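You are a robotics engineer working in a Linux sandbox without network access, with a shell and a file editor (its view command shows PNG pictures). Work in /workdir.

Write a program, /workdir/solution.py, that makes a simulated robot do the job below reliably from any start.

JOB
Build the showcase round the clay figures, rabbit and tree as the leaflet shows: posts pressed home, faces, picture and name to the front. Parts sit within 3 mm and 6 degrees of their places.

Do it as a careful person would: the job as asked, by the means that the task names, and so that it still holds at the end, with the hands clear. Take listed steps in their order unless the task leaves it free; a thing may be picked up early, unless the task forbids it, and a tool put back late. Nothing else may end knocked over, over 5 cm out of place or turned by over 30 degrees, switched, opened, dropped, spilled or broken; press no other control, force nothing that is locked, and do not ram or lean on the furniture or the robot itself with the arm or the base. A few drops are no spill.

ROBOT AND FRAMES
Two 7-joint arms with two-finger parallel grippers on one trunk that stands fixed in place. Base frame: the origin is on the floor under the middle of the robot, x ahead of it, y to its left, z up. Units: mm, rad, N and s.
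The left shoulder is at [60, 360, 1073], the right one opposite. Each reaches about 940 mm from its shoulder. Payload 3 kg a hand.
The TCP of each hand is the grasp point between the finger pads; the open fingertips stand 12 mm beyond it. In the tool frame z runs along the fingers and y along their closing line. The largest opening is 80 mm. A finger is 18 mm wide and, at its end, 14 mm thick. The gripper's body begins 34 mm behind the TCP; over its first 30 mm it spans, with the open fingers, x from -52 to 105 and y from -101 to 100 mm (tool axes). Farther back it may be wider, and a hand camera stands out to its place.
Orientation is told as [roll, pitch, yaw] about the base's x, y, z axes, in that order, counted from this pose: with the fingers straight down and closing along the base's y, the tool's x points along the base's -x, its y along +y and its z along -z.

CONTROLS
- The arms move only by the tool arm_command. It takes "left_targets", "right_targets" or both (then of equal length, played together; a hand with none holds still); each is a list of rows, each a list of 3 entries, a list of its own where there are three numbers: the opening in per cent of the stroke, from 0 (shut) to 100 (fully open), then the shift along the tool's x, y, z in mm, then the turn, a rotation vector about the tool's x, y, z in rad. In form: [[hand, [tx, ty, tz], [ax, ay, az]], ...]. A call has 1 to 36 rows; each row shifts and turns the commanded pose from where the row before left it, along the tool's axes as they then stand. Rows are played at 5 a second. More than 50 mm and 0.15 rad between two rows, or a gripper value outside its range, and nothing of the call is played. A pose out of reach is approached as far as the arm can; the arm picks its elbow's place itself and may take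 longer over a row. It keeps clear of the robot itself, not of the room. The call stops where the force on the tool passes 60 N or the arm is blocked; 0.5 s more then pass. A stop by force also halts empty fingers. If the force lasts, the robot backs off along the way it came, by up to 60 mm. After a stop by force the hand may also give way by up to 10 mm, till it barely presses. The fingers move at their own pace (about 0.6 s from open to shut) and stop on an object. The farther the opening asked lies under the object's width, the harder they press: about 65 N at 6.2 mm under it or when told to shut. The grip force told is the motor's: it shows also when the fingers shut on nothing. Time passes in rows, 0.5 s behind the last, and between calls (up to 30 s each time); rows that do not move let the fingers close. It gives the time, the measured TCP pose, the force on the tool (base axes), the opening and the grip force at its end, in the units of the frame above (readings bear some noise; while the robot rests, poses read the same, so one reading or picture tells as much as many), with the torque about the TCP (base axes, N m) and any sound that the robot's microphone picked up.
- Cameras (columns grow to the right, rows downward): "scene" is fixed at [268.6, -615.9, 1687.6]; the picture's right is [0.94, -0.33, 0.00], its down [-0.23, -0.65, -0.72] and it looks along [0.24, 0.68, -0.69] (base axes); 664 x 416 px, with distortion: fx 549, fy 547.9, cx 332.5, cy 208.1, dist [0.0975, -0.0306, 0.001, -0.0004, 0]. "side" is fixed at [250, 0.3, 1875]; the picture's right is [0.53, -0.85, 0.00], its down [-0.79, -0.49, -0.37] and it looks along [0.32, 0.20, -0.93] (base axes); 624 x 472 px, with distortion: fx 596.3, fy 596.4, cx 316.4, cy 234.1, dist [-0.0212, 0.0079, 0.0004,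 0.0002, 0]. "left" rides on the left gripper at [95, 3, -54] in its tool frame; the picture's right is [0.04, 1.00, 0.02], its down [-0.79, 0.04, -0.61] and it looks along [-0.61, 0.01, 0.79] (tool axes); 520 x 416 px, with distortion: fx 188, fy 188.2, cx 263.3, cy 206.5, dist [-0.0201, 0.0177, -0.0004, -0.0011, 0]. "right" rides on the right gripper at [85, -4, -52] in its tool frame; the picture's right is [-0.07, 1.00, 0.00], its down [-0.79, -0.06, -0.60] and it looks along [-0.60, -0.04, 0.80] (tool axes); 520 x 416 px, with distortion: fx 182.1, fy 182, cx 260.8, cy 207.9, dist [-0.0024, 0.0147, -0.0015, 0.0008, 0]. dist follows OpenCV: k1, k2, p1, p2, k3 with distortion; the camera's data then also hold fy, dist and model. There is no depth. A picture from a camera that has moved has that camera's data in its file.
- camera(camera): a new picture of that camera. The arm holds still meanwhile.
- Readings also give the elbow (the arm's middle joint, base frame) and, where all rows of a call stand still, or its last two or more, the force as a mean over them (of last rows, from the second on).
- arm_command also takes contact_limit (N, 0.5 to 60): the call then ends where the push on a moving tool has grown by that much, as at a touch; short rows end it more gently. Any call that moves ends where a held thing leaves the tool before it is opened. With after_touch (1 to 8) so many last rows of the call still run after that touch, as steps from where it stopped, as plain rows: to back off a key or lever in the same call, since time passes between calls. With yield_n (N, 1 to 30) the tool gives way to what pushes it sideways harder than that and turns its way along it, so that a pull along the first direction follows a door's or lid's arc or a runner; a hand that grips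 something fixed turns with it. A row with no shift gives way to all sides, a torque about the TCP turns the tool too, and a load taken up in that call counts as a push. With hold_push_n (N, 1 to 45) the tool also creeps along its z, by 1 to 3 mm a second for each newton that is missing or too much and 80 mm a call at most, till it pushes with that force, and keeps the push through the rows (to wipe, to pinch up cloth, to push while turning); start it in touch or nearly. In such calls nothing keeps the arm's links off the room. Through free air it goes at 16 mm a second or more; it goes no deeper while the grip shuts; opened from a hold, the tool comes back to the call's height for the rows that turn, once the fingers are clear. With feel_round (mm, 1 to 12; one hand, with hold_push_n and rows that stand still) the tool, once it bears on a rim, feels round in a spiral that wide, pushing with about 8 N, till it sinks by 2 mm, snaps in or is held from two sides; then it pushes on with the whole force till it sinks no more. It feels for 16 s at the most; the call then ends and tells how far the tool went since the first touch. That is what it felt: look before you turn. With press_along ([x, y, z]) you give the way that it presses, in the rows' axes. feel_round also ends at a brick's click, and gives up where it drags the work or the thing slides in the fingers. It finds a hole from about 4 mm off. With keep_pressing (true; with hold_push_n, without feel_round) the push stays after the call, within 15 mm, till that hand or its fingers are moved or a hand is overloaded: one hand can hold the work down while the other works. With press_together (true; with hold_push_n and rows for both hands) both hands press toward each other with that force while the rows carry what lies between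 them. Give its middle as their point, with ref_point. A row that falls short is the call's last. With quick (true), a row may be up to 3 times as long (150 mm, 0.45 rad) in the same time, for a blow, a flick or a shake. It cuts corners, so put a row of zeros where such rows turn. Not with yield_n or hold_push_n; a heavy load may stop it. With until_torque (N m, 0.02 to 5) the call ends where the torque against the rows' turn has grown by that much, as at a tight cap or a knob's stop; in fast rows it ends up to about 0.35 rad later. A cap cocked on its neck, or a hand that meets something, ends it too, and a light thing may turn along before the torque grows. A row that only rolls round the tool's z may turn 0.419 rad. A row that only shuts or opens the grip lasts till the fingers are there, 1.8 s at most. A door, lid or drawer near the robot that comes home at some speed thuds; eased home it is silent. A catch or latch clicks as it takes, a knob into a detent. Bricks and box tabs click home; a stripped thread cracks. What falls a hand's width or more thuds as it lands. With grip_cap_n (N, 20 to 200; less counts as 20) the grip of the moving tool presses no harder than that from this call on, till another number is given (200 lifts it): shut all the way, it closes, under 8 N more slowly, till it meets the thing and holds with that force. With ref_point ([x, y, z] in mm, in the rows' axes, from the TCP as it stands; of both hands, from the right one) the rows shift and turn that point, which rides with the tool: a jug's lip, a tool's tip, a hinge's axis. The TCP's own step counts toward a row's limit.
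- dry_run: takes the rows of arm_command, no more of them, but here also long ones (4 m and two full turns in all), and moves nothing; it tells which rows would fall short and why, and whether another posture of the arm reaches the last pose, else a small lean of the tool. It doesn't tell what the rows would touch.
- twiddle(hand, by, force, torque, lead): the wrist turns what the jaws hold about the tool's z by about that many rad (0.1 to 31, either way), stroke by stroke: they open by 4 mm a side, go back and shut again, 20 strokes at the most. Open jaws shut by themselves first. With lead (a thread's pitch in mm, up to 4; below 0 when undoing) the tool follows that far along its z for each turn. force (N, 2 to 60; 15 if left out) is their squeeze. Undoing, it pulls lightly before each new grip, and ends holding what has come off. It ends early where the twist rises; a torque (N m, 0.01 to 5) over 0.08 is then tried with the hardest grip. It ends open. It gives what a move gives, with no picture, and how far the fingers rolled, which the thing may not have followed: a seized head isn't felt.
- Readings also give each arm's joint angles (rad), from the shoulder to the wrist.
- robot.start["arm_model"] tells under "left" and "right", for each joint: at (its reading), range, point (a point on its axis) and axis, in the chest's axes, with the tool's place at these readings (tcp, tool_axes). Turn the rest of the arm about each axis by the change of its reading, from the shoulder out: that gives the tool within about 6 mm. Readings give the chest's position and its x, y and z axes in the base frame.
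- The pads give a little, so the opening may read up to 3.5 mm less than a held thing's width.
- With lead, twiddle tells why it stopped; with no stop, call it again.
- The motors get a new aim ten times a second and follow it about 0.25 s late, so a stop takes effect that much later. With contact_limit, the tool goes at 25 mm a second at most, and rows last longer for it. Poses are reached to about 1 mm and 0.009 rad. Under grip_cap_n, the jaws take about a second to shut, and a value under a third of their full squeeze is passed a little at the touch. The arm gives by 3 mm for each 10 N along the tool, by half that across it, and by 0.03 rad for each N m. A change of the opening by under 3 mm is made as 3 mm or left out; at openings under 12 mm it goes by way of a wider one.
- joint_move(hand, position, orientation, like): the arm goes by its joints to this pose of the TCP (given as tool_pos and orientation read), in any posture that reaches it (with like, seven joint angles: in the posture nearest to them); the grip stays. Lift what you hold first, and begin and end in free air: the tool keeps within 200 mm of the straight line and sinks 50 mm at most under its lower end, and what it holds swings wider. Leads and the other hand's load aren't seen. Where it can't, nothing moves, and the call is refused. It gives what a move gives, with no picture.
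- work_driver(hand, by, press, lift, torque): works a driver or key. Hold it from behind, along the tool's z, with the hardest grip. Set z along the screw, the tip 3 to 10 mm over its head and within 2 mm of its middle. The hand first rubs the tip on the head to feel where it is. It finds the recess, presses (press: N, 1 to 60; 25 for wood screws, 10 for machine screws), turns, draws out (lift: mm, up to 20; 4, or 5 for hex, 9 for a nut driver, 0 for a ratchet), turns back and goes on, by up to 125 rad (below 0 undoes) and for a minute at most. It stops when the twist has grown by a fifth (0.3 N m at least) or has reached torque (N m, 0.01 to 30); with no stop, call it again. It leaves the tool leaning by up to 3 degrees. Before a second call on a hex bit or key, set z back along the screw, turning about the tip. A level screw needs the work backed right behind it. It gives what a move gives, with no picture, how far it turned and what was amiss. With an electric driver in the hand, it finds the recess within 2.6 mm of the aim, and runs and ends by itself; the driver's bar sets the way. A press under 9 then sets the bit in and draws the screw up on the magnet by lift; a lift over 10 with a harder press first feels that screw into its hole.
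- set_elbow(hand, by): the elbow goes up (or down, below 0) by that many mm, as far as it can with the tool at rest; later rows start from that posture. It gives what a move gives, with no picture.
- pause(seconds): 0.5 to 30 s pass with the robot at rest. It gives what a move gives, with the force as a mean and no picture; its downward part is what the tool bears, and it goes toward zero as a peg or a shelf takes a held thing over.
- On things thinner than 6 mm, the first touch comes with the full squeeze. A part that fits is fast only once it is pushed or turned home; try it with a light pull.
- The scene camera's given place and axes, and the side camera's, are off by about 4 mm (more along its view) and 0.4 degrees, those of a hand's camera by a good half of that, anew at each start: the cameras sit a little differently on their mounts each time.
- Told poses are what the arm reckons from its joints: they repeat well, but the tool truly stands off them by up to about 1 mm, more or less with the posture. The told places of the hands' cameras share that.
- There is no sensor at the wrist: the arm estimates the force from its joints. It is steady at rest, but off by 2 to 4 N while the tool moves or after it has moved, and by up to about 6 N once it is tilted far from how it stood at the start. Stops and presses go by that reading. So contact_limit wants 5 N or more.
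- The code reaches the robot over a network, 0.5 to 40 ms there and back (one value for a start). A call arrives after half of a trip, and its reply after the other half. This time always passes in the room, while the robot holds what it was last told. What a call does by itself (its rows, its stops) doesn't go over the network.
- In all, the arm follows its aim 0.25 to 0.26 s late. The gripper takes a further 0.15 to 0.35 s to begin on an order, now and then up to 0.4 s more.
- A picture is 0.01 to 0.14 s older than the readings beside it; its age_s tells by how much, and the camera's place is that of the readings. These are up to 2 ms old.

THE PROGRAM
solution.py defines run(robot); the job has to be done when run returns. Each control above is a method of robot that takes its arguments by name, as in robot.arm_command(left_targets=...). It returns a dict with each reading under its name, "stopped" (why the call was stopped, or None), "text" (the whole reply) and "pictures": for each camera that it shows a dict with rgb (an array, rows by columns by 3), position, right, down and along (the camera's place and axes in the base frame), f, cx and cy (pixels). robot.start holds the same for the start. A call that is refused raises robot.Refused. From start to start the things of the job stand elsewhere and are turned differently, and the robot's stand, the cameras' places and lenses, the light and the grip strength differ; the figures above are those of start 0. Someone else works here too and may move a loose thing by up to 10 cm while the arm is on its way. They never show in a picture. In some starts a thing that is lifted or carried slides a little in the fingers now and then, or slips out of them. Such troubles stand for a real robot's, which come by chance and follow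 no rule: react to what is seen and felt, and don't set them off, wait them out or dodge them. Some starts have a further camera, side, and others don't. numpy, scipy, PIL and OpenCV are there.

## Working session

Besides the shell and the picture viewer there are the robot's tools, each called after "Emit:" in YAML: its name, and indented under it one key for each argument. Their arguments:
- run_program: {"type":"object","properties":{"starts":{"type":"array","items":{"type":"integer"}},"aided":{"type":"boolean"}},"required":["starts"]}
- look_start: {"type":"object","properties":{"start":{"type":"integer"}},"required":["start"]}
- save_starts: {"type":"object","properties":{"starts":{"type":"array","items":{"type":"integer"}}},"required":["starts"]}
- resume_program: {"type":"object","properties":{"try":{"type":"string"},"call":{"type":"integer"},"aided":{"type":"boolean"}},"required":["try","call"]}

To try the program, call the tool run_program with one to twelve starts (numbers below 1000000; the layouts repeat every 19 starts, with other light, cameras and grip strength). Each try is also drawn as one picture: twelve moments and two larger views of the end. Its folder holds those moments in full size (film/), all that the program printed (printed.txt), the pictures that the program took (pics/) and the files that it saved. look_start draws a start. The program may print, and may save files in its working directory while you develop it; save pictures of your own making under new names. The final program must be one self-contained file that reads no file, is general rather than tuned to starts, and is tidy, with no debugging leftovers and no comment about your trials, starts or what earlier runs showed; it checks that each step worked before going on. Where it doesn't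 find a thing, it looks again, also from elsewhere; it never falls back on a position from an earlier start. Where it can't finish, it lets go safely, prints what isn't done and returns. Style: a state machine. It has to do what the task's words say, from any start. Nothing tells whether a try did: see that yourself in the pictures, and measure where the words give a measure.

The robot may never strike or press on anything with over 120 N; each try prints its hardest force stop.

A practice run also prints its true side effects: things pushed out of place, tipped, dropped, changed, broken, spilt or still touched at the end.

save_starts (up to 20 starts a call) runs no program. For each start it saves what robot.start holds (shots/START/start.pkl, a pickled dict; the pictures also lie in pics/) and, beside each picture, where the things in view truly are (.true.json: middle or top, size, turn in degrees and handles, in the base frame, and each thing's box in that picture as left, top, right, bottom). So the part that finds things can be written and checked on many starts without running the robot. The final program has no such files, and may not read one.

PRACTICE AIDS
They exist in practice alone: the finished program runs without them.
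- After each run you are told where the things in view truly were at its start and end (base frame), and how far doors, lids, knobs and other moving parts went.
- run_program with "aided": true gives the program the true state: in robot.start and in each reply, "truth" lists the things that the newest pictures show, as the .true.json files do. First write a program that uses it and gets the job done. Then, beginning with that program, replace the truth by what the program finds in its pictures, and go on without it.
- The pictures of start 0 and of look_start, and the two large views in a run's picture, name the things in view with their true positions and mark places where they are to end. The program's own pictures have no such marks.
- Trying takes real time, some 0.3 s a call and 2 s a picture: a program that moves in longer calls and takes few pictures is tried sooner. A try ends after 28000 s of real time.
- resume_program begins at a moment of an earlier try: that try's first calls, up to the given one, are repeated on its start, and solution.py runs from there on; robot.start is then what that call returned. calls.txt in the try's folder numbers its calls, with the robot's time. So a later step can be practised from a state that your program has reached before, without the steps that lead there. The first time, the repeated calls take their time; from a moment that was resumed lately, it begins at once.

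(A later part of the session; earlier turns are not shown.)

Emit:
run_program:
  starts: [546,547,548,549,550,551,552,553,554,555,556,557]

```text
start 546: the program ran to its end; ended at 1022 s after 505 calls; force stops 0; side effects: none; picture: runs/042_start546/film.png
truly, at the start (base frame, mm): pink clay figure middle [720.0, -14.0, 803.0], turned -40.0 degrees; purple clay figure middle [556.0, 212.0, 803.0], turned 95.0 degrees; green clay tree middle [529.0, 114.0, 805.0], turned 92.0 degrees; white clay rabbit middle [531.0, 162.0, 788.0], turned -108.0 degrees; painted blue backdrop middle [735.0, 110.0, 815.0], turned -104.0 degrees; wide clear pane middle [690.0, 122.0, 815.0], turned -104.0 degrees; narrow clear pane middle [646.0, 133.0, 815.0], turned -104.0 degrees; narrow clear pane middle [601.0, 144.0, 815.0], turned -104.0 degrees; showcase lid middle [459.0, -267.0, 785.0], turned 99.0 degrees; gold name plate middle [571.0, -270.0, 778.0], turned 76.0 degrees; grooved corner post middle [648.0, -216.0, 826.0], turned 161.0 degrees; grooved corner post middle [637.0, -261.0, 826.0], turned 76.0 degrees; grooved corner post middle [625.0, -307.0, 826.0], turned -12.0 degrees; grooved corner post middle [614.0, -353.0, 826.0], turned -104.0 degrees; oblong showcase plinth middle [549.0, -48.0, 773.0], turned -104.0 degrees; teal t-shirt middle [598.0, -572.0, 772.0], its own corners (two of the hem, then the upper outer ends) [[544.0, -582.0, 753.0], [603.0, -567.0, 751.0], [614.0, -640.0, 751.0], [584.0, -449.0, 751.0]], the middle of its top edge [651.0, -549.0, 752.0], 22% lying open
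truly, at the end (base frame, mm): pink clay figure middle [563.0, -7.0, 820.0], turned -105.0 degrees; purple clay figure middle [552.0, -49.0, 820.0], turned -103.0 degrees; green clay tree middle [570.0, -99.0, 822.0], turned 151.0 degrees; white clay rabbit middle [526.0, -89.0, 805.0], turned -105.0 degrees; painted blue backdrop middle [609.0, -64.0, 835.0], turned -104.0 degrees; wide clear pane middle [511.0, -37.0, 835.0], turned -104.0 degrees; narrow clear pane middle [579.0, 24.0, 835.0], turned -14.0 degrees; narrow clear pane middle [541.0, -125.0, 835.0], turned -14.0 degrees; showcase lid middle [560.0, -50.0, 900.0], turned -105.0 degrees; gold name plate middle [489.0, -32.0, 791.0], turned -104.0 degrees; grooved corner post middle [629.0, 11.0, 835.0], turned 166.0 degrees; grooved corner post middle [530.0, 37.0, 835.0], turned 76.0 degrees; grooved corner post middle [492.0, -112.0, 835.0], turned -14.0 degrees; grooved corner post middle [591.0, -137.0, 835.0], turned -104.0 degrees; teal t-shirt middle [598.0, -572.0, 772.0], its own corners (two of the hem, then the upper outer ends) [[544.0, -582.0, 753.0], [603.0, -567.0, 751.0], [614.0, -640.0, 751.0], [584.0, -449.0, 751.0]], the middle of its top edge [651.0, -549.0, 752.0], 22% lying open; pink doll bodice middle [798.0, 400.0, 774.0], turned -104.0 degrees
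The showcase is built.

start 547: the program ran to its end; ended at 1004 s after 506 calls; force stops 0; side effects: none; picture: runs/042_start547/film.png
truly, at the start (base frame, mm): pink clay figure middle [508.0, 121.0, 785.0], turned 100.0 degrees; purple clay figure middle [675.0, -19.0, 785.0], turned 125.0 degrees; green clay tree middle [519.0, 51.0, 787.0], turned -171.0 degrees; white clay rabbit middle [519.0, 181.0, 770.0], turned 150.0 degrees; painted blue backdrop middle [713.0, 92.0, 798.0], turned -93.0 degrees; wide clear pane middle [667.0, 94.0, 798.0], turned -93.0 degrees; narrow clear pane middle [621.0, 97.0, 798.0], turned -93.0 degrees; narrow clear pane middle [575.0, 99.0, 798.0], turned -93.0 degrees; showcase lid middle [533.0, -305.0, 768.0], turned -80.0 degrees; gold name plate middle [627.0, -314.0, 761.0], turned 87.0 degrees; grooved corner post middle [692.0, -245.0, 809.0], turned -91.0 degrees; grooved corner post middle [689.0, -292.0, 809.0], turned -1.0 degrees; grooved corner post middle [687.0, -339.0, 809.0], turned 87.0 degrees; grooved corner post middle [684.0, -386.0, 809.0], turned 87.0 degrees; oblong showcase plinth middle [561.0, -100.0, 756.0], turned -93.0 degrees; apple doll arm middle [698.0, 308.0, 754.0], turned -93.0 degrees
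truly, at the end (base frame, mm): pink clay figure middle [565.0, -58.0, 803.0], turned -94.0 degrees; purple clay figure middle [564.0, -100.0, 803.0], turned -93.0 degrees; green clay tree middle [592.0, -147.0, 805.0], turned -127.0 degrees; white clay rabbit middle [546.0, -145.0, 787.0], turned -93.0 degrees; painted blue backdrop middle [623.0, -104.0, 817.0], turned -93.0 degrees; wide clear pane middle [520.0, -98.0, 817.0], turned -93.0 degrees; narrow clear pane middle [567.0, -178.0, 817.0], turned -3.0 degrees; narrow clear pane middle [575.0, -24.0, 817.0], turned -3.0 degrees; showcase lid middle [572.0, -100.0, 882.0], turned -93.0 degrees; gold name plate middle [498.0, -96.0, 773.0], turned -93.0 degrees; grooved corner post middle [627.0, -27.0, 817.0], turned -93.0 degrees; grooved corner post middle [525.0, -21.0, 817.0], turned -3.0 degrees; grooved corner post middle [517.0, -175.0, 817.0], turned 87.0 degrees; grooved corner post middle [619.0, -180.0, 817.0], turned 87.0 degrees; teal t-shirt middle [712.0, -604.0, 754.0], its own corners (two of the hem, then the upper outer ends) [[660.0, -624.0, 735.0], [716.0, -598.0, 734.0], [741.0, -667.0, 733.0], [674.0, -487.0, 734.0]], the middle of its top edge [759.0, -571.0, 734.0], 22% lying open; blue doll boot middle [722.0, 619.0, 757.0], turned -81.0 degrees
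The showcase is built.

start 548: the program ran to its end; ended at 1006 s after 508 calls; force stops 0; side effects: none; picture: runs/042_start548/film.png
truly, at the start (base frame, mm): pink clay figure middle [549.0, 244.0, 802.0], turned -178.0 degrees; purple clay figure middle [752.0, 138.0, 802.0], turned -69.0 degrees; green clay tree middle [546.0, 192.0, 805.0], turned 47.0 degrees; white clay rabbit middle [554.0, 287.0, 787.0], turned 156.0 degrees; painted blue backdrop middle [755.0, 261.0, 815.0], turned -86.0 degrees; wide clear pane middle [709.0, 258.0, 815.0], turned -86.0 degrees; narrow clear pane middle [663.0, 255.0, 815.0], turned -86.0 degrees; narrow clear pane middle [617.0, 252.0, 815.0], turned -86.0 degrees; showcase lid middle [596.0, -157.0, 785.0], turned 95.0 degrees; gold name plate middle [702.0, -145.0, 775.0], turned 90.0 degrees; grooved corner post middle [776.0, -76.0, 826.0], turned 99.0 degrees; grooved corner post middle [779.0, -123.0, 826.0], turned -91.0 degrees; grooved corner post middle [782.0, -170.0, 826.0], turned 10.0 degrees; grooved corner post middle [786.0, -217.0, 826.0], turned 94.0 degrees; apple doll arm middle [716.0, 480.0, 770.0], turned -86.0 degrees; red hat flower middle [794.0, 436.0, 766.0], turned -86.0 degrees
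truly, at the end (base frame, mm): pink clay figure middle [631.0, 98.0, 820.0], turned -86.0 degrees; purple clay figure middle [634.0, 55.0, 820.0], turned -86.0 degrees; green clay tree middle [667.0, 13.0, 822.0], turned 103.0 degrees; white clay rabbit middle [620.0, 8.0, 804.0], turned -85.0 degrees; painted blue backdrop middle [693.0, 59.0, 834.0], turned -86.0 degrees; wide clear pane middle [591.0, 52.0, 834.0], turned -86.0 degrees; narrow clear pane middle [647.0, -21.0, 834.0], turned 4.0 degrees; narrow clear pane middle [637.0, 132.0, 834.0], turned 4.0 degrees; showcase lid middle [642.0, 56.0, 899.0], turned 94.0 degrees; gold name plate middle [568.0, 51.0, 790.0], turned -86.0 degrees; grooved corner post middle [688.0, 135.0, 834.0], turned 94.0 degrees; grooved corner post middle [586.0, 129.0, 834.0], turned -86.0 degrees; grooved corner post middle [596.0, -25.0, 834.0], turned 4.0 degrees; grooved corner post middle [698.0, -18.0, 834.0], turned 93.0 degrees; pink doll bodice middle [724.0, 556.0, 774.0], turned -86.0 degrees; apple doll arm middle [716.0, 480.0, 770.0], turned -86.0 degrees
The showcase is built.

start 549: the program ran to its end; ended at 1071 s after 529 calls; force stops 0; side effects: none; picture: runs/042_start549/film.png
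truly, at the start (base frame, mm): pink clay figure middle [678.0, 204.0, 784.0], turned -22.0 degrees; purple clay figure middle [474.0, 278.0, 784.0], turned -163.0 degrees; green clay tree middle [494.0, 232.0, 786.0], turned -89.0 degrees; white clay rabbit middle [504.0, 341.0, 769.0], turned 93.0 degrees; painted blue backdrop middle [682.0, 324.0, 796.0], turned -83.0 degrees; wide clear pane middle [637.0, 319.0, 796.0], turned -83.0 degrees; narrow clear pane middle [592.0, 314.0, 796.0], turned -83.0 degrees; narrow clear pane middle [548.0, 309.0, 796.0], turned -83.0 degrees; showcase lid middle [558.0, -116.0, 767.0], turned 114.0 degrees; gold name plate middle [680.0, -63.0, 757.0], turned 100.0 degrees; grooved corner post middle [717.0, -3.0, 807.0], turned 97.0 degrees; grooved corner post middle [723.0, -49.0, 807.0], turned -89.0 degrees; grooved corner post middle [728.0, -94.0, 807.0], turned 97.0 degrees; grooved corner post middle [733.0, -140.0, 807.0], turned 179.0 degrees; apple doll arm middle [634.0, 544.0, 753.0], turned -83.0 degrees; red hat flower middle [714.0, 504.0, 750.0], turned -83.0 degrees
truly, at the end (base frame, mm): pink clay figure middle [567.0, 158.0, 801.0], turned -84.0 degrees; purple clay figure middle [572.0, 118.0, 801.0], turned -83.0 degrees; green clay tree middle [606.0, 76.0, 803.0], turned -41.0 degrees; white clay rabbit middle [561.0, 71.0, 786.0], turned -85.0 degrees; painted blue backdrop middle [629.0, 124.0, 815.0], turned -83.0 degrees; wide clear pane middle [530.0, 113.0, 815.0], turned -83.0 degrees; narrow clear pane middle [571.0, 192.0, 815.0], turned 7.0 degrees; narrow clear pane middle [589.0, 44.0, 815.0], turned 7.0 degrees; showcase lid middle [579.0, 118.0, 879.0], turned 97.0 degrees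; gold name plate middle [508.0, 110.0, 772.0], turned -83.0 degrees; grooved corner post middle [620.0, 198.0, 815.0], turned -173.0 degrees; grooved corner post middle [521.0, 186.0, 815.0], turned -83.0 degrees; grooved corner post middle [539.0, 38.0, 815.0], turned 97.0 degrees; grooved corner post middle [638.0, 49.0, 815.0], turned -173.0 degrees; apple doll arm middle [634.0, 544.0, 753.0], turned -83.0 degrees; pink doll bodice middle [637.0, 621.0, 757.0], turned -83.0 degrees
The showcase is built.

start 550: the program ran to its end; ended at 1054 s after 513 calls; force stops 0; side effects: none; picture: runs/042_start550/film.png
truly, at the start (base frame, mm): pink clay figure middle [515.0, 372.0, 795.0], turned -152.0 degrees; purple clay figure middle [487.0, 342.0, 795.0], turned -70.0 degrees; green clay tree middle [514.0, 273.0, 797.0], turned -48.0 degrees; white clay rabbit middle [705.0, 279.0, 781.0], turned -29.0 degrees; painted blue backdrop middle [648.0, 375.0, 807.0], turned -75.0 degrees; wide clear pane middle [690.0, 386.0, 807.0], turned -75.0 degrees; narrow clear pane middle [606.0, 364.0, 807.0], turned -75.0 degrees; narrow clear pane middle [564.0, 353.0, 807.0], turned -75.0 degrees; showcase lid middle [607.0, -44.0, 779.0], turned -114.0 degrees; gold name plate middle [729.0, -2.0, 772.0], turned 105.0 degrees; grooved corner post middle [768.0, 78.0, 818.0], turned 16.0 degrees; grooved corner post middle [779.0, 35.0, 818.0], turned 105.0 degrees; grooved corner post middle [791.0, -8.0, 818.0], turned 13.0 degrees; grooved corner post middle [802.0, -50.0, 818.0], turned 105.0 degrees; apple doll arm middle [614.0, 606.0, 766.0], turned -75.0 degrees; red hat flower middle [699.0, 578.0, 763.0], turned -75.0 degrees
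truly, at the end (base frame, mm): pink clay figure middle [604.0, 212.0, 812.0], turned -76.0 degrees; purple clay figure middle [614.0, 173.0, 812.0], turned -75.0 degrees; green clay tree middle [653.0, 139.0, 814.0], turned -30.0 degrees; white clay rabbit middle [611.0, 128.0, 797.0], turned -76.0 degrees; painted blue backdrop middle [667.0, 187.0, 825.0], turned -75.0 degrees; wide clear pane middle [574.0, 164.0, 825.0], turned -75.0 degrees; narrow clear pane middle [603.0, 245.0, 825.0], turned 15.0 degrees; narrow clear pane middle [639.0, 105.0, 825.0], turned 15.0 degrees; showcase lid middle [621.0, 176.0, 887.0], turned 105.0 degrees; gold name plate middle [554.0, 157.0, 784.0], turned -75.0 degrees; grooved corner post middle [649.0, 257.0, 825.0], turned 14.0 degrees; grooved corner post middle [556.0, 233.0, 825.0], turned 104.0 degrees; grooved corner post middle [592.0, 93.0, 825.0], turned 104.0 degrees; grooved corner post middle [686.0, 117.0, 825.0], turned 104.0 degrees; apple doll arm middle [614.0, 606.0, 766.0], turned -75.0 degrees; red hat flower middle [699.0, 578.0, 763.0], turned -75.0 degrees
The showcase is built.

start 551: the program ran to its end; ended at 1307 s after 477 calls; force stops 0; side effects: none; picture: runs/042_start551/film.png
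truly, at the start (base frame, mm): pink clay figure middle [745.0, 222.0, 792.0], turned 80.0 degrees; purple clay figure middle [509.0, 313.0, 792.0], turned -126.0 degrees; green clay tree middle [503.0, 264.0, 795.0], turned 67.0 degrees; white clay rabbit middle [472.0, 389.0, 777.0], turned 164.0 degrees; painted blue backdrop middle [648.0, 360.0, 805.0], turned -77.0 degrees; wide clear pane middle [693.0, 370.0, 805.0], turned -77.0 degrees; narrow clear pane middle [604.0, 349.0, 805.0], turned -77.0 degrees; narrow clear pane middle [560.0, 338.0, 805.0], turned -77.0 degrees; showcase lid middle [606.0, -62.0, 775.0], turned -159.0 degrees; gold name plate middle [725.0, -38.0, 768.0], turned 103.0 degrees; grooved corner post middle [768.0, 45.0, 816.0], turned 6.0 degrees; grooved corner post middle [778.0, 0.0, 816.0], turned -82.0 degrees; grooved corner post middle [789.0, -46.0, 816.0], turned 103.0 degrees; grooved corner post middle [800.0, -91.0, 816.0], turned 103.0 degrees; oblong showcase plinth middle [603.0, 146.0, 763.0], turned -77.0 degrees; showcase work board middle [634.0, 148.0, 754.0], turned -77.0 degrees
truly, at the end (base frame, mm): pink clay figure middle [595.0, 188.0, 810.0], turned -77.0 degrees; purple clay figure middle [605.0, 147.0, 810.0], turned -77.0 degrees; green clay tree middle [644.0, 111.0, 812.0], turned 71.0 degrees; white clay rabbit middle [599.0, 100.0, 795.0], turned -79.0 degrees; painted blue backdrop middle [649.0, 360.0, 805.0], turned -77.0 degrees; wide clear pane middle [693.0, 370.0, 805.0], turned -77.0 degrees; narrow clear pane middle [605.0, 350.0, 805.0], turned -77.0 degrees; narrow clear pane middle [561.0, 339.0, 805.0], turned -77.0 degrees; showcase lid middle [604.0, -62.0, 775.0], turned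 -159.0 degrees; gold name plate middle [723.0, -38.0, 768.0], turned 103.0 degrees; grooved corner post middle [645.0, 234.0, 824.0], turned 13.0 degrees; grooved corner post middle [546.0, 212.0, 824.0], turned 13.0 degrees; grooved corner post middle [580.0, 64.0, 824.0], turned -167.0 degrees; grooved corner post middle [848.0, -142.0, 754.0], turned 63.0 degrees; apple doll arm middle [621.0, 588.0, 760.0], turned -77.0 degrees; pink doll bodice middle [615.0, 662.0, 764.0], turned -77.0 degrees
Setback: the left arm did not get there (stopped in row 13 (left hand): the held thing left the tool; the commanded pose is now the measured one)
Setback: the right arm did not get there (stopped in row 7 (right hand): the held thing left the tool; the commanded pose is now the measured one)
Setback: the fingers did not get the post
Setback: there is no room to take the post
Setback: there is no room to take the post
Setback: there is no room to take the post
Setback: there is no room to take the post
Setback: there is no room to take the post
Setback: there is no room to take the post
Not done: post, backdrop, narrow pane, narrow pane, wide pane, lid, name plate

start 552: the program ran to its end; ended at 986 s after 404 calls; force stops 0; side effects: none; picture: runs/042_start552/film.png
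truly, at the start (base frame, mm): pink clay figure middle [496.0, 311.0, 801.0], turned -147.0 degrees; purple clay figure middle [506.0, 270.0, 801.0], turned 77.0 degrees; green clay tree middle [474.0, 208.0, 804.0], turned 118.0 degrees; white clay rabbit middle [689.0, 122.0, 786.0], turned -72.0 degrees; painted blue backdrop middle [695.0, 261.0, 814.0], turned -95.0 degrees; wide clear pane middle [649.0, 265.0, 814.0], turned -95.0 degrees; narrow clear pane middle [603.0, 269.0, 814.0], turned -95.0 degrees; narrow clear pane middle [557.0, 272.0, 814.0], turned -95.0 degrees; showcase lid middle [467.0, -132.0, 784.0], turned 54.0 degrees; gold name plate middle [597.0, -142.0, 777.0], turned 85.0 degrees; grooved corner post middle [665.0, -75.0, 825.0], turned -100.0 degrees; grooved corner post middle [661.0, -122.0, 825.0], turned 85.0 degrees; grooved corner post middle [657.0, -169.0, 825.0], turned 173.0 degrees; grooved corner post middle [653.0, -216.0, 825.0], turned 0.0 degrees; oblong showcase plinth middle [538.0, 74.0, 772.0], turned -95.0 degrees; showcase leaflet middle [813.0, -1.0, 881.0], turned -95.0 degrees
truly, at the end (base frame, mm): pink clay figure middle [546.0, 117.0, 819.0], turned -95.0 degrees; purple clay figure middle [542.0, 74.0, 819.0], turned -95.0 degrees; green clay tree middle [569.0, 27.0, 821.0], turned 149.0 degrees; white clay rabbit middle [523.0, 30.0, 804.0], turned -95.0 degrees; painted blue backdrop middle [696.0, 261.0, 814.0], turned -95.0 degrees; wide clear pane middle [650.0, 265.0, 814.0], turned -95.0 degrees; narrow clear pane middle [604.0, 269.0, 814.0], turned -95.0 degrees; narrow clear pane middle [558.0, 272.0, 814.0], turned -95.0 degrees; showcase lid middle [467.0, -132.0, 784.0], turned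 54.0 degrees; gold name plate middle [597.0, -142.0, 777.0], turned 85.0 degrees; grooved corner post middle [607.0, 146.0, 833.0], turned -95.0 degrees; grooved corner post middle [505.0, 154.0, 833.0], turned 85.0 degrees; grooved corner post middle [493.0, 1.0, 833.0], turned 175.0 degrees; grooved corner post middle [704.0, -238.0, 758.0], turned -36.0 degrees; folded teal t-shirt middle [596.0, -693.0, 779.0], turned -93.0 degrees; apple doll arm middle [685.0, 475.0, 770.0], turned -95.0 degrees
Setback: the right arm did not get there (stopped in row 4 (right hand): the held thing left the tool; the commanded pose is now the measured one)
Setback: there is no room to take the post
Setback: there is no room to take the post
Setback: there is no room to take the post
Setback: there is no room to take the post
Setback: there is no room to take the post
Not done: post, backdrop, narrow pane, narrow pane, wide pane, lid, name plate

start 553: the program ran to its end; ended at 1077 s after 537 calls; force stops 0; side effects: none; picture: runs/042_start553/film.png
truly, at the start (base frame, mm): pink clay figure middle [626.0, 174.0, 803.0], turned -98.0 degrees; purple clay figure middle [736.0, -48.0, 803.0], turned -7.0 degrees; green clay tree middle [570.0, 86.0, 805.0], turned -29.0 degrees; white clay rabbit middle [578.0, 140.0, 788.0], turned -27.0 degrees; painted blue backdrop middle [741.0, 109.0, 816.0], turned -102.0 degrees; wide clear pane middle [786.0, 100.0, 816.0], turned -102.0 degrees; narrow clear pane middle [696.0, 119.0, 816.0], turned -102.0 degrees; narrow clear pane middle [651.0, 128.0, 816.0], turned -102.0 degrees; showcase lid middle [511.0, -272.0, 785.0], turned 98.0 degrees; gold name plate middle [638.0, -289.0, 779.0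], turned 78.0 degrees; grooved corner post middle [713.0, -232.0, 827.0], turned 79.0 degrees; grooved corner post middle [704.0, -278.0, 827.0], turned 85.0 degrees; grooved corner post middle [694.0, -324.0, 827.0], turned -94.0 degrees; grooved corner post middle [684.0, -371.0, 827.0], turned 78.0 degrees; oblong showcase plinth middle [606.0, -67.0, 774.0], turned -102.0 degrees; showcase work board middle [636.0, -79.0, 764.0], turned -102.0 degrees
truly, at the end (base frame, mm): pink clay figure middle [620.0, -26.0, 821.0], turned -102.0 degrees; purple clay figure middle [611.0, -67.0, 821.0], turned -102.0 degrees; green clay tree middle [631.0, -118.0, 823.0], turned -88.0 degrees; white clay rabbit middle [585.0, -109.0, 805.0], turned -103.0 degrees; painted blue backdrop middle [668.0, -81.0, 835.0], turned -102.0 degrees; wide clear pane middle [568.0, -59.0, 835.0], turned -102.0 degrees; narrow clear pane middle [602.0, -145.0, 835.0], turned -12.0 degrees; narrow clear pane middle [634.0, 5.0, 835.0], turned -12.0 degrees; showcase lid middle [619.0, -69.0, 901.0], turned 78.0 degrees; gold name plate middle [546.0, -53.0, 791.0], turned -102.0 degrees; grooved corner post middle [685.0, -5.0, 835.0], turned 78.0 degrees; grooved corner post middle [585.0, 17.0, 835.0], turned 78.0 degrees; grooved corner post middle [552.0, -134.0, 835.0], turned -102.0 degrees; grooved corner post middle [652.0, -156.0, 835.0], turned 78.0 degrees; teal t-shirt middle [677.0, -589.0, 772.0], its own corners (two of the hem, then the upper outer ends) [[624.0, -601.0, 753.0], [683.0, -584.0, 752.0], [697.0, -656.0, 751.0], [659.0, -467.0, 751.0]], the middle of its top edge [729.0, -564.0, 752.0], 22% lying open; folded teal t-shirt middle [567.0, -836.0, 781.0],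 turned -101.0 degrees
Setback: the rabbit seems to have been moved
The showcase is built.

start 554: the program ran to its end; ended at 1058 s after 512 calls; force stops 0; side effects: none; picture: runs/042_start554/film.png
truly, at the start (base frame, mm): pink clay figure middle [518.0, 336.0, 789.0], turned 72.0 degrees; purple clay figure middle [724.0, 248.0, 789.0], turned 88.0 degrees; green clay tree middle [545.0, 270.0, 792.0], turned 140.0 degrees; white clay rabbit middle [502.0, 392.0, 775.0], turned 125.0 degrees; painted blue backdrop middle [729.0, 366.0, 802.0], turned -78.0 degrees; wide clear pane middle [685.0, 357.0, 802.0], turned -78.0 degrees; narrow clear pane middle [641.0, 348.0, 802.0], turned -78.0 degrees; narrow clear pane middle [597.0, 338.0, 802.0], turned -78.0 degrees; showcase lid middle [629.0, -76.0, 772.0], turned -55.0 degrees; gold name plate middle [749.0, -39.0, 766.0], turned 102.0 degrees; grooved corner post middle [794.0, 42.0, 813.0], turned -166.0 degrees; grooved corner post middle [803.0, -3.0, 813.0], turned 102.0 degrees; grooved corner post middle [812.0, -48.0, 813.0], turned 107.0 degrees; grooved corner post middle [822.0, -93.0, 813.0], turned 102.0 degrees; oblong showcase plinth middle [634.0, 147.0, 761.0], turned -78.0 degrees; showcase work board middle [664.0, 148.0, 752.0], turned -78.0 degrees
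truly, at the end (base frame, mm): pink clay figure middle [631.0, 188.0, 806.0], turned -78.0 degrees; purple clay figure middle [640.0, 147.0, 806.0], turned -78.0 degrees; green clay tree middle [678.0, 111.0, 809.0], turned -161.0 degrees; white clay rabbit middle [633.0, 101.0, 792.0], turned -78.0 degrees; painted blue backdrop middle [696.0, 159.0, 821.0], turned -78.0 degrees; wide clear pane middle [598.0, 139.0, 821.0], turned -78.0 degrees; narrow clear pane middle [632.0, 223.0, 821.0], turned 12.0 degrees; narrow clear pane middle [662.0, 75.0, 821.0], turned 12.0 degrees; showcase lid middle [647.0, 150.0, 884.0], turned -78.0 degrees; gold name plate middle [576.0, 134.0, 778.0], turned -78.0 degrees; grooved corner post middle [680.0, 233.0, 821.0], turned -168.0 degrees; grooved corner post middle [583.0, 212.0, 821.0], turned -168.0 degrees; grooved corner post middle [613.0, 65.0, 821.0], turned -168.0 degrees; grooved corner post middle [711.0, 86.0, 821.0], turned -168.0 degrees; apple doll arm middle [662.0, 579.0, 759.0], turned -78.0 degrees; pink doll bodice middle [658.0, 657.0, 763.0], turned -78.0 degrees
The showcase is built.

start 555: the program ran to its end; ended at 1053 s after 513 calls; force stops 0; side effects: none; picture: runs/042_start555/film.png
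truly, at the start (base frame, mm): pink clay figure middle [831.0, 207.0, 792.0], turned 39.0 degrees; purple clay figure middle [651.0, 342.0, 792.0], turned -155.0 degrees; green clay tree middle [617.0, 249.0, 794.0], turned 174.0 degrees; white clay rabbit middle [622.0, 294.0, 778.0], turned 76.0 degrees; painted blue backdrop middle [775.0, 308.0, 803.0], turned -88.0 degrees; wide clear pane middle [817.0, 309.0, 803.0], turned -88.0 degrees; narrow clear pane middle [733.0, 306.0, 803.0], turned -88.0 degrees; narrow clear pane middle [691.0, 305.0, 803.0], turned -88.0 degrees; showcase lid middle [655.0, -87.0, 775.0], turned -66.0 degrees; gold name plate middle [769.0, -67.0, 769.0], turned 92.0 degrees; grooved corner post middle [824.0, 0.0, 813.0], turned 92.0 degrees; grooved corner post middle [825.0, -43.0, 813.0], turned 92.0 degrees; grooved corner post middle [826.0, -86.0, 813.0], turned -91.0 degrees; grooved corner post middle [827.0, -129.0, 813.0], turned 92.0 degrees; oblong showcase plinth middle [694.0, 123.0, 765.0], turned -88.0 degrees; showcase work board middle [722.0, 119.0, 756.0], turned -88.0 degrees
truly, at the end (base frame, mm): pink clay figure middle [696.0, 161.0, 807.0], turned -88.0 degrees; purple clay figure middle [697.0, 122.0, 807.0], turned -88.0 degrees; green clay tree middle [727.0, 83.0, 810.0], turned -142.0 degrees; white clay rabbit middle [684.0, 80.0, 794.0], turned -89.0 degrees; painted blue backdrop middle [752.0, 124.0, 821.0], turned -88.0 degrees; wide clear pane middle [658.0, 121.0, 821.0], turned -88.0 degrees; narrow clear pane middle [702.0, 192.0, 821.0], turned 2.0 degrees; narrow clear pane middle [706.0, 52.0, 821.0], turned 2.0 degrees; showcase lid middle [705.0, 122.0, 880.0], turned 92.0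 degrees; gold name plate middle [637.0, 121.0, 781.0], turned -88.0 degrees; grooved corner post middle [749.0, 194.0, 821.0], turned -178.0 degrees; grooved corner post middle [656.0, 191.0, 821.0], turned 92.0 degrees; grooved corner post middle [660.0, 51.0, 821.0], turned 2.0 degrees; grooved corner post middle [753.0, 54.0, 821.0], turned 2.0 degrees; apple doll arm middle [798.0, 549.0, 764.0], turned -88.0 degrees; pink doll bodice middle [808.0, 624.0, 768.0], turned -88.0 degrees
The showcase is built.

start 556: the program ran to its end; ended at 1033 s after 513 calls; force stops 0; side effects: none; picture: runs/042_start556/film.png
truly, at the start (base frame, mm): pink clay figure middle [567.0, 128.0, 786.0], turned 98.0 degrees; purple clay figure middle [578.0, 179.0, 786.0], turned 62.0 degrees; green clay tree middle [584.0, 51.0, 789.0], turned 36.0 degrees; white clay rabbit middle [769.0, -45.0, 771.0], turned 179.0 degrees; painted blue backdrop middle [781.0, 102.0, 799.0], turned -94.0 degrees; wide clear pane middle [735.0, 105.0, 799.0], turned -94.0 degrees; narrow clear pane middle [689.0, 108.0, 799.0], turned -94.0 degrees; narrow clear pane middle [643.0, 111.0, 799.0], turned -94.0 degrees; showcase lid middle [566.0, -312.0, 769.0], turned 72.0 degrees; gold name plate middle [690.0, -302.0, 762.0], turned 86.0 degrees; grooved corner post middle [756.0, -235.0, 810.0], turned 86.0 degrees; grooved corner post middle [753.0, -282.0, 810.0], turned 87.0 degrees; grooved corner post middle [750.0, -329.0, 810.0], turned 175.0 degrees; grooved corner post middle [747.0, -376.0, 810.0], turned 86.0 degrees; apple doll arm middle [768.0, 318.0, 755.0], turned -94.0 degrees; red hat flower middle [842.0, 263.0, 751.0], turned -94.0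 degrees
truly, at the end (base frame, mm): pink clay figure middle [635.0, -45.0, 804.0], turned -93.0 degrees; purple clay figure middle [633.0, -87.0, 804.0], turned -93.0 degrees; green clay tree middle [659.0, -134.0, 806.0], turned -12.0 degrees; white clay rabbit middle [614.0, -131.0, 789.0], turned -94.0 degrees; painted blue backdrop middle [691.0, -91.0, 818.0], turned -94.0 degrees; wide clear pane middle [589.0, -86.0, 818.0], turned -94.0 degrees; narrow clear pane middle [644.0, -11.0, 818.0], turned -4.0 degrees; narrow clear pane middle [634.0, -165.0, 818.0], turned -4.0 degrees; showcase lid middle [641.0, -88.0, 884.0], turned 86.0 degrees; gold name plate middle [566.0, -83.0, 774.0], turned -94.0 degrees; grooved corner post middle [696.0, -15.0, 819.0], turned 87.0 degrees; grooved corner post middle [594.0, -8.0, 819.0], turned 87.0 degrees; grooved corner post middle [584.0, -161.0, 819.0], turned 176.0 degrees; grooved corner post middle [686.0, -168.0, 819.0], turned 86.0 degrees; teal t-shirt middle [772.0, -594.0, 755.0], its own corners (two of the hem, then the upper outer ends) [[720.0, -614.0, 737.0], [776.0, -588.0, 735.0], [800.0, -657.0, 735.0], [736.0, -476.0, 735.0]], the middle of its top edge [819.0, -562.0, 735.0], 22% lying open; blue doll boot middle [796.0, 629.0, 758.0], turned -82.0 degrees
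The showcase is built.

start 557: the program ran to its end; ended at 1524 s after 740 calls; force stops 0; side effects: none; picture: runs/042_start557/film.png
truly, at the start (base frame, mm): pink clay figure middle [607.0, 228.0, 795.0], turned 159.0 degrees; purple clay figure middle [632.0, 160.0, 795.0], turned 11.0 degrees; green clay tree middle [620.0, 105.0, 797.0], turned 169.0 degrees; white clay rabbit middle [835.0, 67.0, 780.0], turned 36.0 degrees; painted blue backdrop middle [823.0, 171.0, 807.0], turned -91.0 degrees; wide clear pane middle [777.0, 172.0, 807.0], turned -91.0 degrees; narrow clear pane middle [732.0, 174.0, 807.0], turned -91.0 degrees; narrow clear pane middle [686.0, 175.0, 807.0], turned -91.0 degrees; showcase lid middle [638.0, -245.0, 777.0], turned -113.0 degrees; gold name plate middle [749.0, -234.0, 771.0], turned 89.0 degrees; grooved corner post middle [812.0, -164.0, 818.0], turned 89.0 degrees; grooved corner post middle [811.0, -211.0, 818.0], turned 5.0 degrees; grooved corner post middle [810.0, -258.0, 818.0], turned 89.0 degrees; grooved corner post middle [809.0, -304.0, 818.0], turned 89.0 degrees; apple doll arm middle [803.0, 388.0, 764.0], turned -91.0 degrees; red hat flower middle [878.0, 336.0, 760.0], turned -91.0 degrees
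truly, at the end (base frame, mm): pink clay figure middle [682.0, 18.0, 812.0], turned -91.0 degrees; purple clay figure middle [681.0, -25.0, 812.0], turned -90.0 degrees; green clay tree middle [710.0, -70.0, 814.0], turned -64.0 degrees; white clay rabbit middle [664.0, -69.0, 797.0], turned -92.0 degrees; painted blue backdrop middle [740.0, -25.0, 827.0], turned -91.0 degrees; wide clear pane middle [638.0, -23.0, 827.0], turned -91.0 degrees; narrow clear pane middle [687.0, -101.0, 827.0], turned -1.0 degrees; narrow clear pane middle [690.0, 52.0, 827.0], turned -1.0 degrees; showcase lid middle [689.0, -24.0, 891.0], turned -91.0 degrees; gold name plate middle [616.0, -22.0, 783.0], turned -91.0 degrees; grooved corner post middle [741.0, 51.0, 827.0], turned 89.0 degrees; grooved corner post middle [639.0, 53.0, 827.0], turned -1.0 degrees; grooved corner post middle [636.0, -100.0, 827.0], turned 89.0 degrees; grooved corner post middle [738.0, -102.0, 827.0], turned 89.0 degrees; pink doll bodice middle [817.0, 465.0, 768.0], turned -91.0 degrees; teal t-shirt middle [843.0, -523.0, 764.0], its own corners (two of the hem, then the upper outer ends) [[792.0, -545.0, 745.0], [847.0, -517.0, 744.0], [874.0, -586.0, 743.0], [802.0, -407.0, 744.0]], the middle of its top edge [890.0, -489.0, 744.0], 22% lying open
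Setback: there is no room to take the rabbit
Setback: there is no room to take the rabbit
Setback: the backdrop did not go in
The showcase is built.
```

```bash
cd /workdir && cat src/*.py | cmp - solution.py && wc -l solution.py && ls && ls dev | head -100 && cat dev/judge.py && head -30 dev/j032.txt
```

```text
2080 solution.py
__pycache__
build.sh
dev
mont.py
old
pics
runs
shots
solution.py
src
start0
summ.py
summ2.py
v
cal.pkl
cal2.pkl
cal3.pkl
calls.py
cand0.pkl
cand1.pkl
col.pkl
common.py
drop.py
e1.py
e2.py
e3.py
e4.py
e5.py
e6.py
e7.py
ed.py
figdata.pkl
figdata.py
figres.pkl
figtest.py
fm.py
frames.py
held_all.pkl
held_panes.pkl
j032.txt
judge.py
lax.py
lie.py
log.py
lying_posts.pkl
m1.py
m2.py
m3.py
m4.py
m5.py
m_doll.pkl
m_rabbit.pkl
m_tree.pkl
margins.py
mkresume.py
mock.py
moves.py
names.py
pecks.py
plate_all.pkl
resume_state.py
show.py
stats.py
t1.py
t10.py
t11.py
t12.py
t13.py
t14.py
t15.py
t16.py
t17.py
t18.py
t19.py
t2.py
t20.py
t21.py
t22.py
t23.py
t24.py
t25.py
t26.py
t27.py
t3.py
t30.py
t31.py
t4.py
t40.py
t41.py
t42.py
t43.py
t44.py
t45.py
t46.py
t47.py
t48.py
t5.py
t50.py
t51.py
t52.py
t53.py
t54.py
t55.py
t6.py
t60.py
t61.py
t62.py
t63.py
t64.py
t7.py
t70.py
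t71.py
t72.py
t73.py
"""judge.py FILE : FILE holds 'start N' lines and 'truly, at the end' lines; prints errors against the fitted plinth frame."""
import re, sys, numpy as np
txt = open(sys.argv[1]).read()
for line in txt.strip().split('\n'):
    start, body = line.split(':', 1)
    items = [(m[1].strip(), np.array(eval(m[2])), float(m[3])) for m in re.finditer(r'([a-z ]+) (\[[^\]]+\]) (-?[\d.]+)', body)]
    posts = np.array([p for n, p, y in items if n == 'post'])
    yaw = np.radians([y for n, p, y in items if n == 'backdrop'][0])
    c = posts[:, :2].mean(0)
    def loc(p, yaw): 
        d = p[:2] - c
        return np.array([np.cos(yaw) * d[0] + np.sin(yaw) * d[1], -np.sin(yaw) * d[0] + np.cos(yaw) * d[1]])
    L = np.array([loc(p, yaw) for p in posts]); N = np.sign(L) * [75, 50]
    z = (L[:, 0] + 1j * L[:, 1]) @ np.conj(N[:, 0] + 1j * N[:, 1]) / (N ** 2).sum()
    k, yaw = abs(z), yaw + np.angle(z)
    z0 = posts[:, 2].mean()
    want = dict(pink=(-42, 2), purple=(0, 2), rabbit=(44, -13), tree=(44, 32), backdrop=(0, 60), wide=(0, -40), lid=(0, 10), plate=(0, -62))
    out = []
    for n, p, y in items:
        q = loc(p, yaw) + [0, 10 * k]
        w = want.get(n) or ((np.sign(q[0]) * 75, 10) if n == 'narrow' else (np.sign(q[0]) * 75, 60 if q[1] > 10 else -40))
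        e = np.linalg.norm(q - k * np.array(w))
        per = dict(post=90, narrow=180, wide=180, lid=180).get(n, 360)
        dy = (y - np.degrees(yaw) - (90 if n == 'narrow' else 0) + per / 2) % per - per / 2
        out.append(f"{n} {e:.1f}/{(p[2]-z0)/k:+.0f}/{'-' if n=='tree' else f'{dy:+.0f}'}")
    print(start, f'k {k:.3f}', ' '.join(out))
523: pink [549.0, 47.0, 813.0] -92; purple [549.0, 6.0, 813.0] -91; tree [578.0, -39.0, 815.0] 120; rabbit [532.0, -39.0, 798.0] -90; backdrop [606.0, 4.0, 827.0] -91; wide [506.0, 6.0, 827.0] -91; narrow [558.0, 80.0, 827.0] -1; narrow [555.0, -70.0, 827.0] -1; lid [557.0, 5.0, 890.0] -91; plate [485.0, 6.0, 784.0] -91; post [508.0, 81.0, 827.0] -91; post [505.0, -69.0, 827.0] 89; post [605.0, -70.0, 827.0] -92; post [608.0, 79.0, 827.0] 179
524: pink [724.0, -24.0, 802.0] -102; purple [715.0, -63.0, 802.0] -103; tree [735.0, -111.0, 804.0] -178; rabbit [692.0, -102.0, 788.0] -101; backdrop [769.0, -76.0, 816.0] -102; wide [675.0, -54.0, 816.0] -102; narrow [708.0, -135.0, 816.0] -12; narrow [738.0, 5.0, 816.0] -12; lid [722.0, -64.0, 876.0] 78; plate [655.0, -50.0, 774.0] -102; post [754.0, -145.0, 816.0] 78; post [661.0, -125.0, 816.0] 78; post [784.0, -5.0, 816.0] 78; post [690.0, 15.0, 816.0] 78
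525: pink [711.0, -104.0, 810.0] -102; purple [704.0, -144.0, 810.0] -100; tree [724.0, -190.0, 812.0] 156; rabbit [682.0, -181.0, 796.0] -100; backdrop [758.0, -154.0, 823.0] -101; wide [664.0, -136.0, 823.0] -101; narrow [697.0, -215.0, 823.0] -10; narrow [723.0, -74.0, 823.0] -11; lid [712.0, -144.0, 884.0] -101; plate [643.0, -132.0, 782.0] -101; post [677.0, -66.0, 823.0] -100; post [651.0, -206.0, 823.0] 79; post [745.0, -223.0, 823.0] 79; post [771.0, -83.0, 823.0] 80
526: pink [560.0, 11.0, 808.0] -99; purple [553.0, -29.0, 808.0] -99; tree [574.0, -73.0, 810.0] 78; rabbit [532.0, -66.0, 794.0] -100; backdrop [606.0, -38.0, 821.0] -100; wide [515.0, -21.0, 821.0] -100; narrow [573.0, 39.0, 821.0] -10; narrow [549.0, -99.0, 821.0] -10; lid [561.0, -29.0, 881.0] -100; plate [495.0, -18.0, 781.0] -100; post [527.0, 48.0, 821.0] 170; post [502.0, -91.0, 821.0] 80; post [595.0, -107.0, 821.0] 80; post [619.0, 31.0, 821.0] -10
527: pink [564.0, -4.0, 820.0] -104; purple [554.0, -46.0, 820.0] -105; tree [572.0, -97.0, 822.0] 150; rabbit [526.0, -85.0, 805.0] -105; backdrop [611.0, -59.0, 835.0] -105; wide [511.0, -35.0, 835.0] -105; narrow [580.0, 27.0, 835.0] -15; narrow [541.0, -122.0, 835.0] -14; lid [561.0, -47.0, 900.0] -105; plate [490.0, -29.0, 791.0] -105; post [630.0, 14.0, 835.0] 166; post [492.0, -109.0, 835.0] 75; post [531.0, 39.0, 835.0] -14; post [591.0, -135.0, 835.0] -105
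528: pink [565.0, -58.0, 803.0] -93; purple [562.0, -99.0, 803.0] -94; tree [591.0, -147.0, 805.0] -128; rabbit [544.0, -145.0, 787.0] -93; backdrop [621.0, -104.0, 817.0] -93; wide [519.0, -98.0, 817.0] -93; narrow [565.0, -177.0, 817.0] -3; narrow [574.0, -24.0, 817.0] -3; lid [570.0, -100.0, 882.0] -93; plate [497.0, -96.0, 773.0] -93; post [617.0, -180.0, 817.0] -94; post [515.0, -174.0, 817.0] -3; post [523.0, -21.0, 817.0] 87; post [626.0, -26.0, 817.0] 87
529: pink [629.0, 96.0, 820.0] -87; purple [632.0, 53.0, 820.0] -87; tree [666.0, 10.0, 822.0] 116; rabbit [619.0, 6.0, 804.0] -87; backdrop [691.0, 57.0, 834.0] -86; wide [588.0, 49.0, 834.0] -86; narrow [644.0, -24.0, 834.0] 4; narrow [635.0, 130.0, 834.0] 4; lid [640.0, 54.0, 899.0] 94; plate [566.0, 49.0, 790.0] -86; post [686.0, 133.0, 834.0] 94; post [696.0, -20.0, 834.0] -86; post [593.0, -27.0, 834.0] 4; post [583.0, 127.0, 834.0] 94
530: pink [565.0, 158.0, 801.0] -82; purple [570.0, 116.0, 801.0] -84; tree [605.0, 76.0, 803.0] -45; rabbit [560.0, 71.0, 786.0] -83; backdrop [627.0, 122.0, 815.0] -83; wide [528.0, 111.0, 815.0] -83; narrow [569.0, 191.0, 815.0] 7; narrow [586.0, 42.0, 815.0] 7; lid [577.0, 117.0, 879.0] 97; plate [506.0, 109.0, 772.0] -83; post [537.0, 37.0, 815.0] 97; post [519.0, 185.0, 815.0] -83; post [636.0, 48.0, 815.0] 96; post [618.0, 197.0, 815.0] -84
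531: pink [605.0, 211.0, 812.0] -76; purple [614.0, 172.0, 812.0] -75; tree [653.0, 139.0, 814.0] -20; rabbit [610.0, 127.0, 797.0] -77; backdrop [668.0, 186.0, 825.0] -75; wide [575.0, 162.0, 825.0] -75; narrow [603.0, 244.0, 825.0] 15; narrow [639.0, 104.0, 825.0] 15; lid [621.0, 174.0, 887.0] 105; plate [554.0, 157.0, 784.0] -76; post [557.0, 232.0, 825.0] 15; post [593.0, 92.0, 825.0] 104; post [686.0, 116.0, 825.0] 14; post [650.0, 256.0, 825.0] 104
532: pink [597.0, 188.0, 810.0] -77; purple [607.0, 146.0, 810.0] -77; tree [646.0, 111.0, 812.0] 96; rabbit [601.0, 99.0, 795.0] -77; backdrop [663.0, 159.0, 824.0] -77; wide [565.0, 137.0, 824.0] -77; narrow [632.0, 74.0, 824.0] 13; narrow [597.0, 222.0, 824.0] 13; lid [615.0, 148.0, 888.0] 103; plate [543.0, 132.0, 780.0] -77; post [582.0, 63.0, 824.0] 13; post [547.0, 211.0, 824.0] 14; post [681.0, 86.0, 824.0] -167; post [646.0, 234.0, 824.0] 103
```

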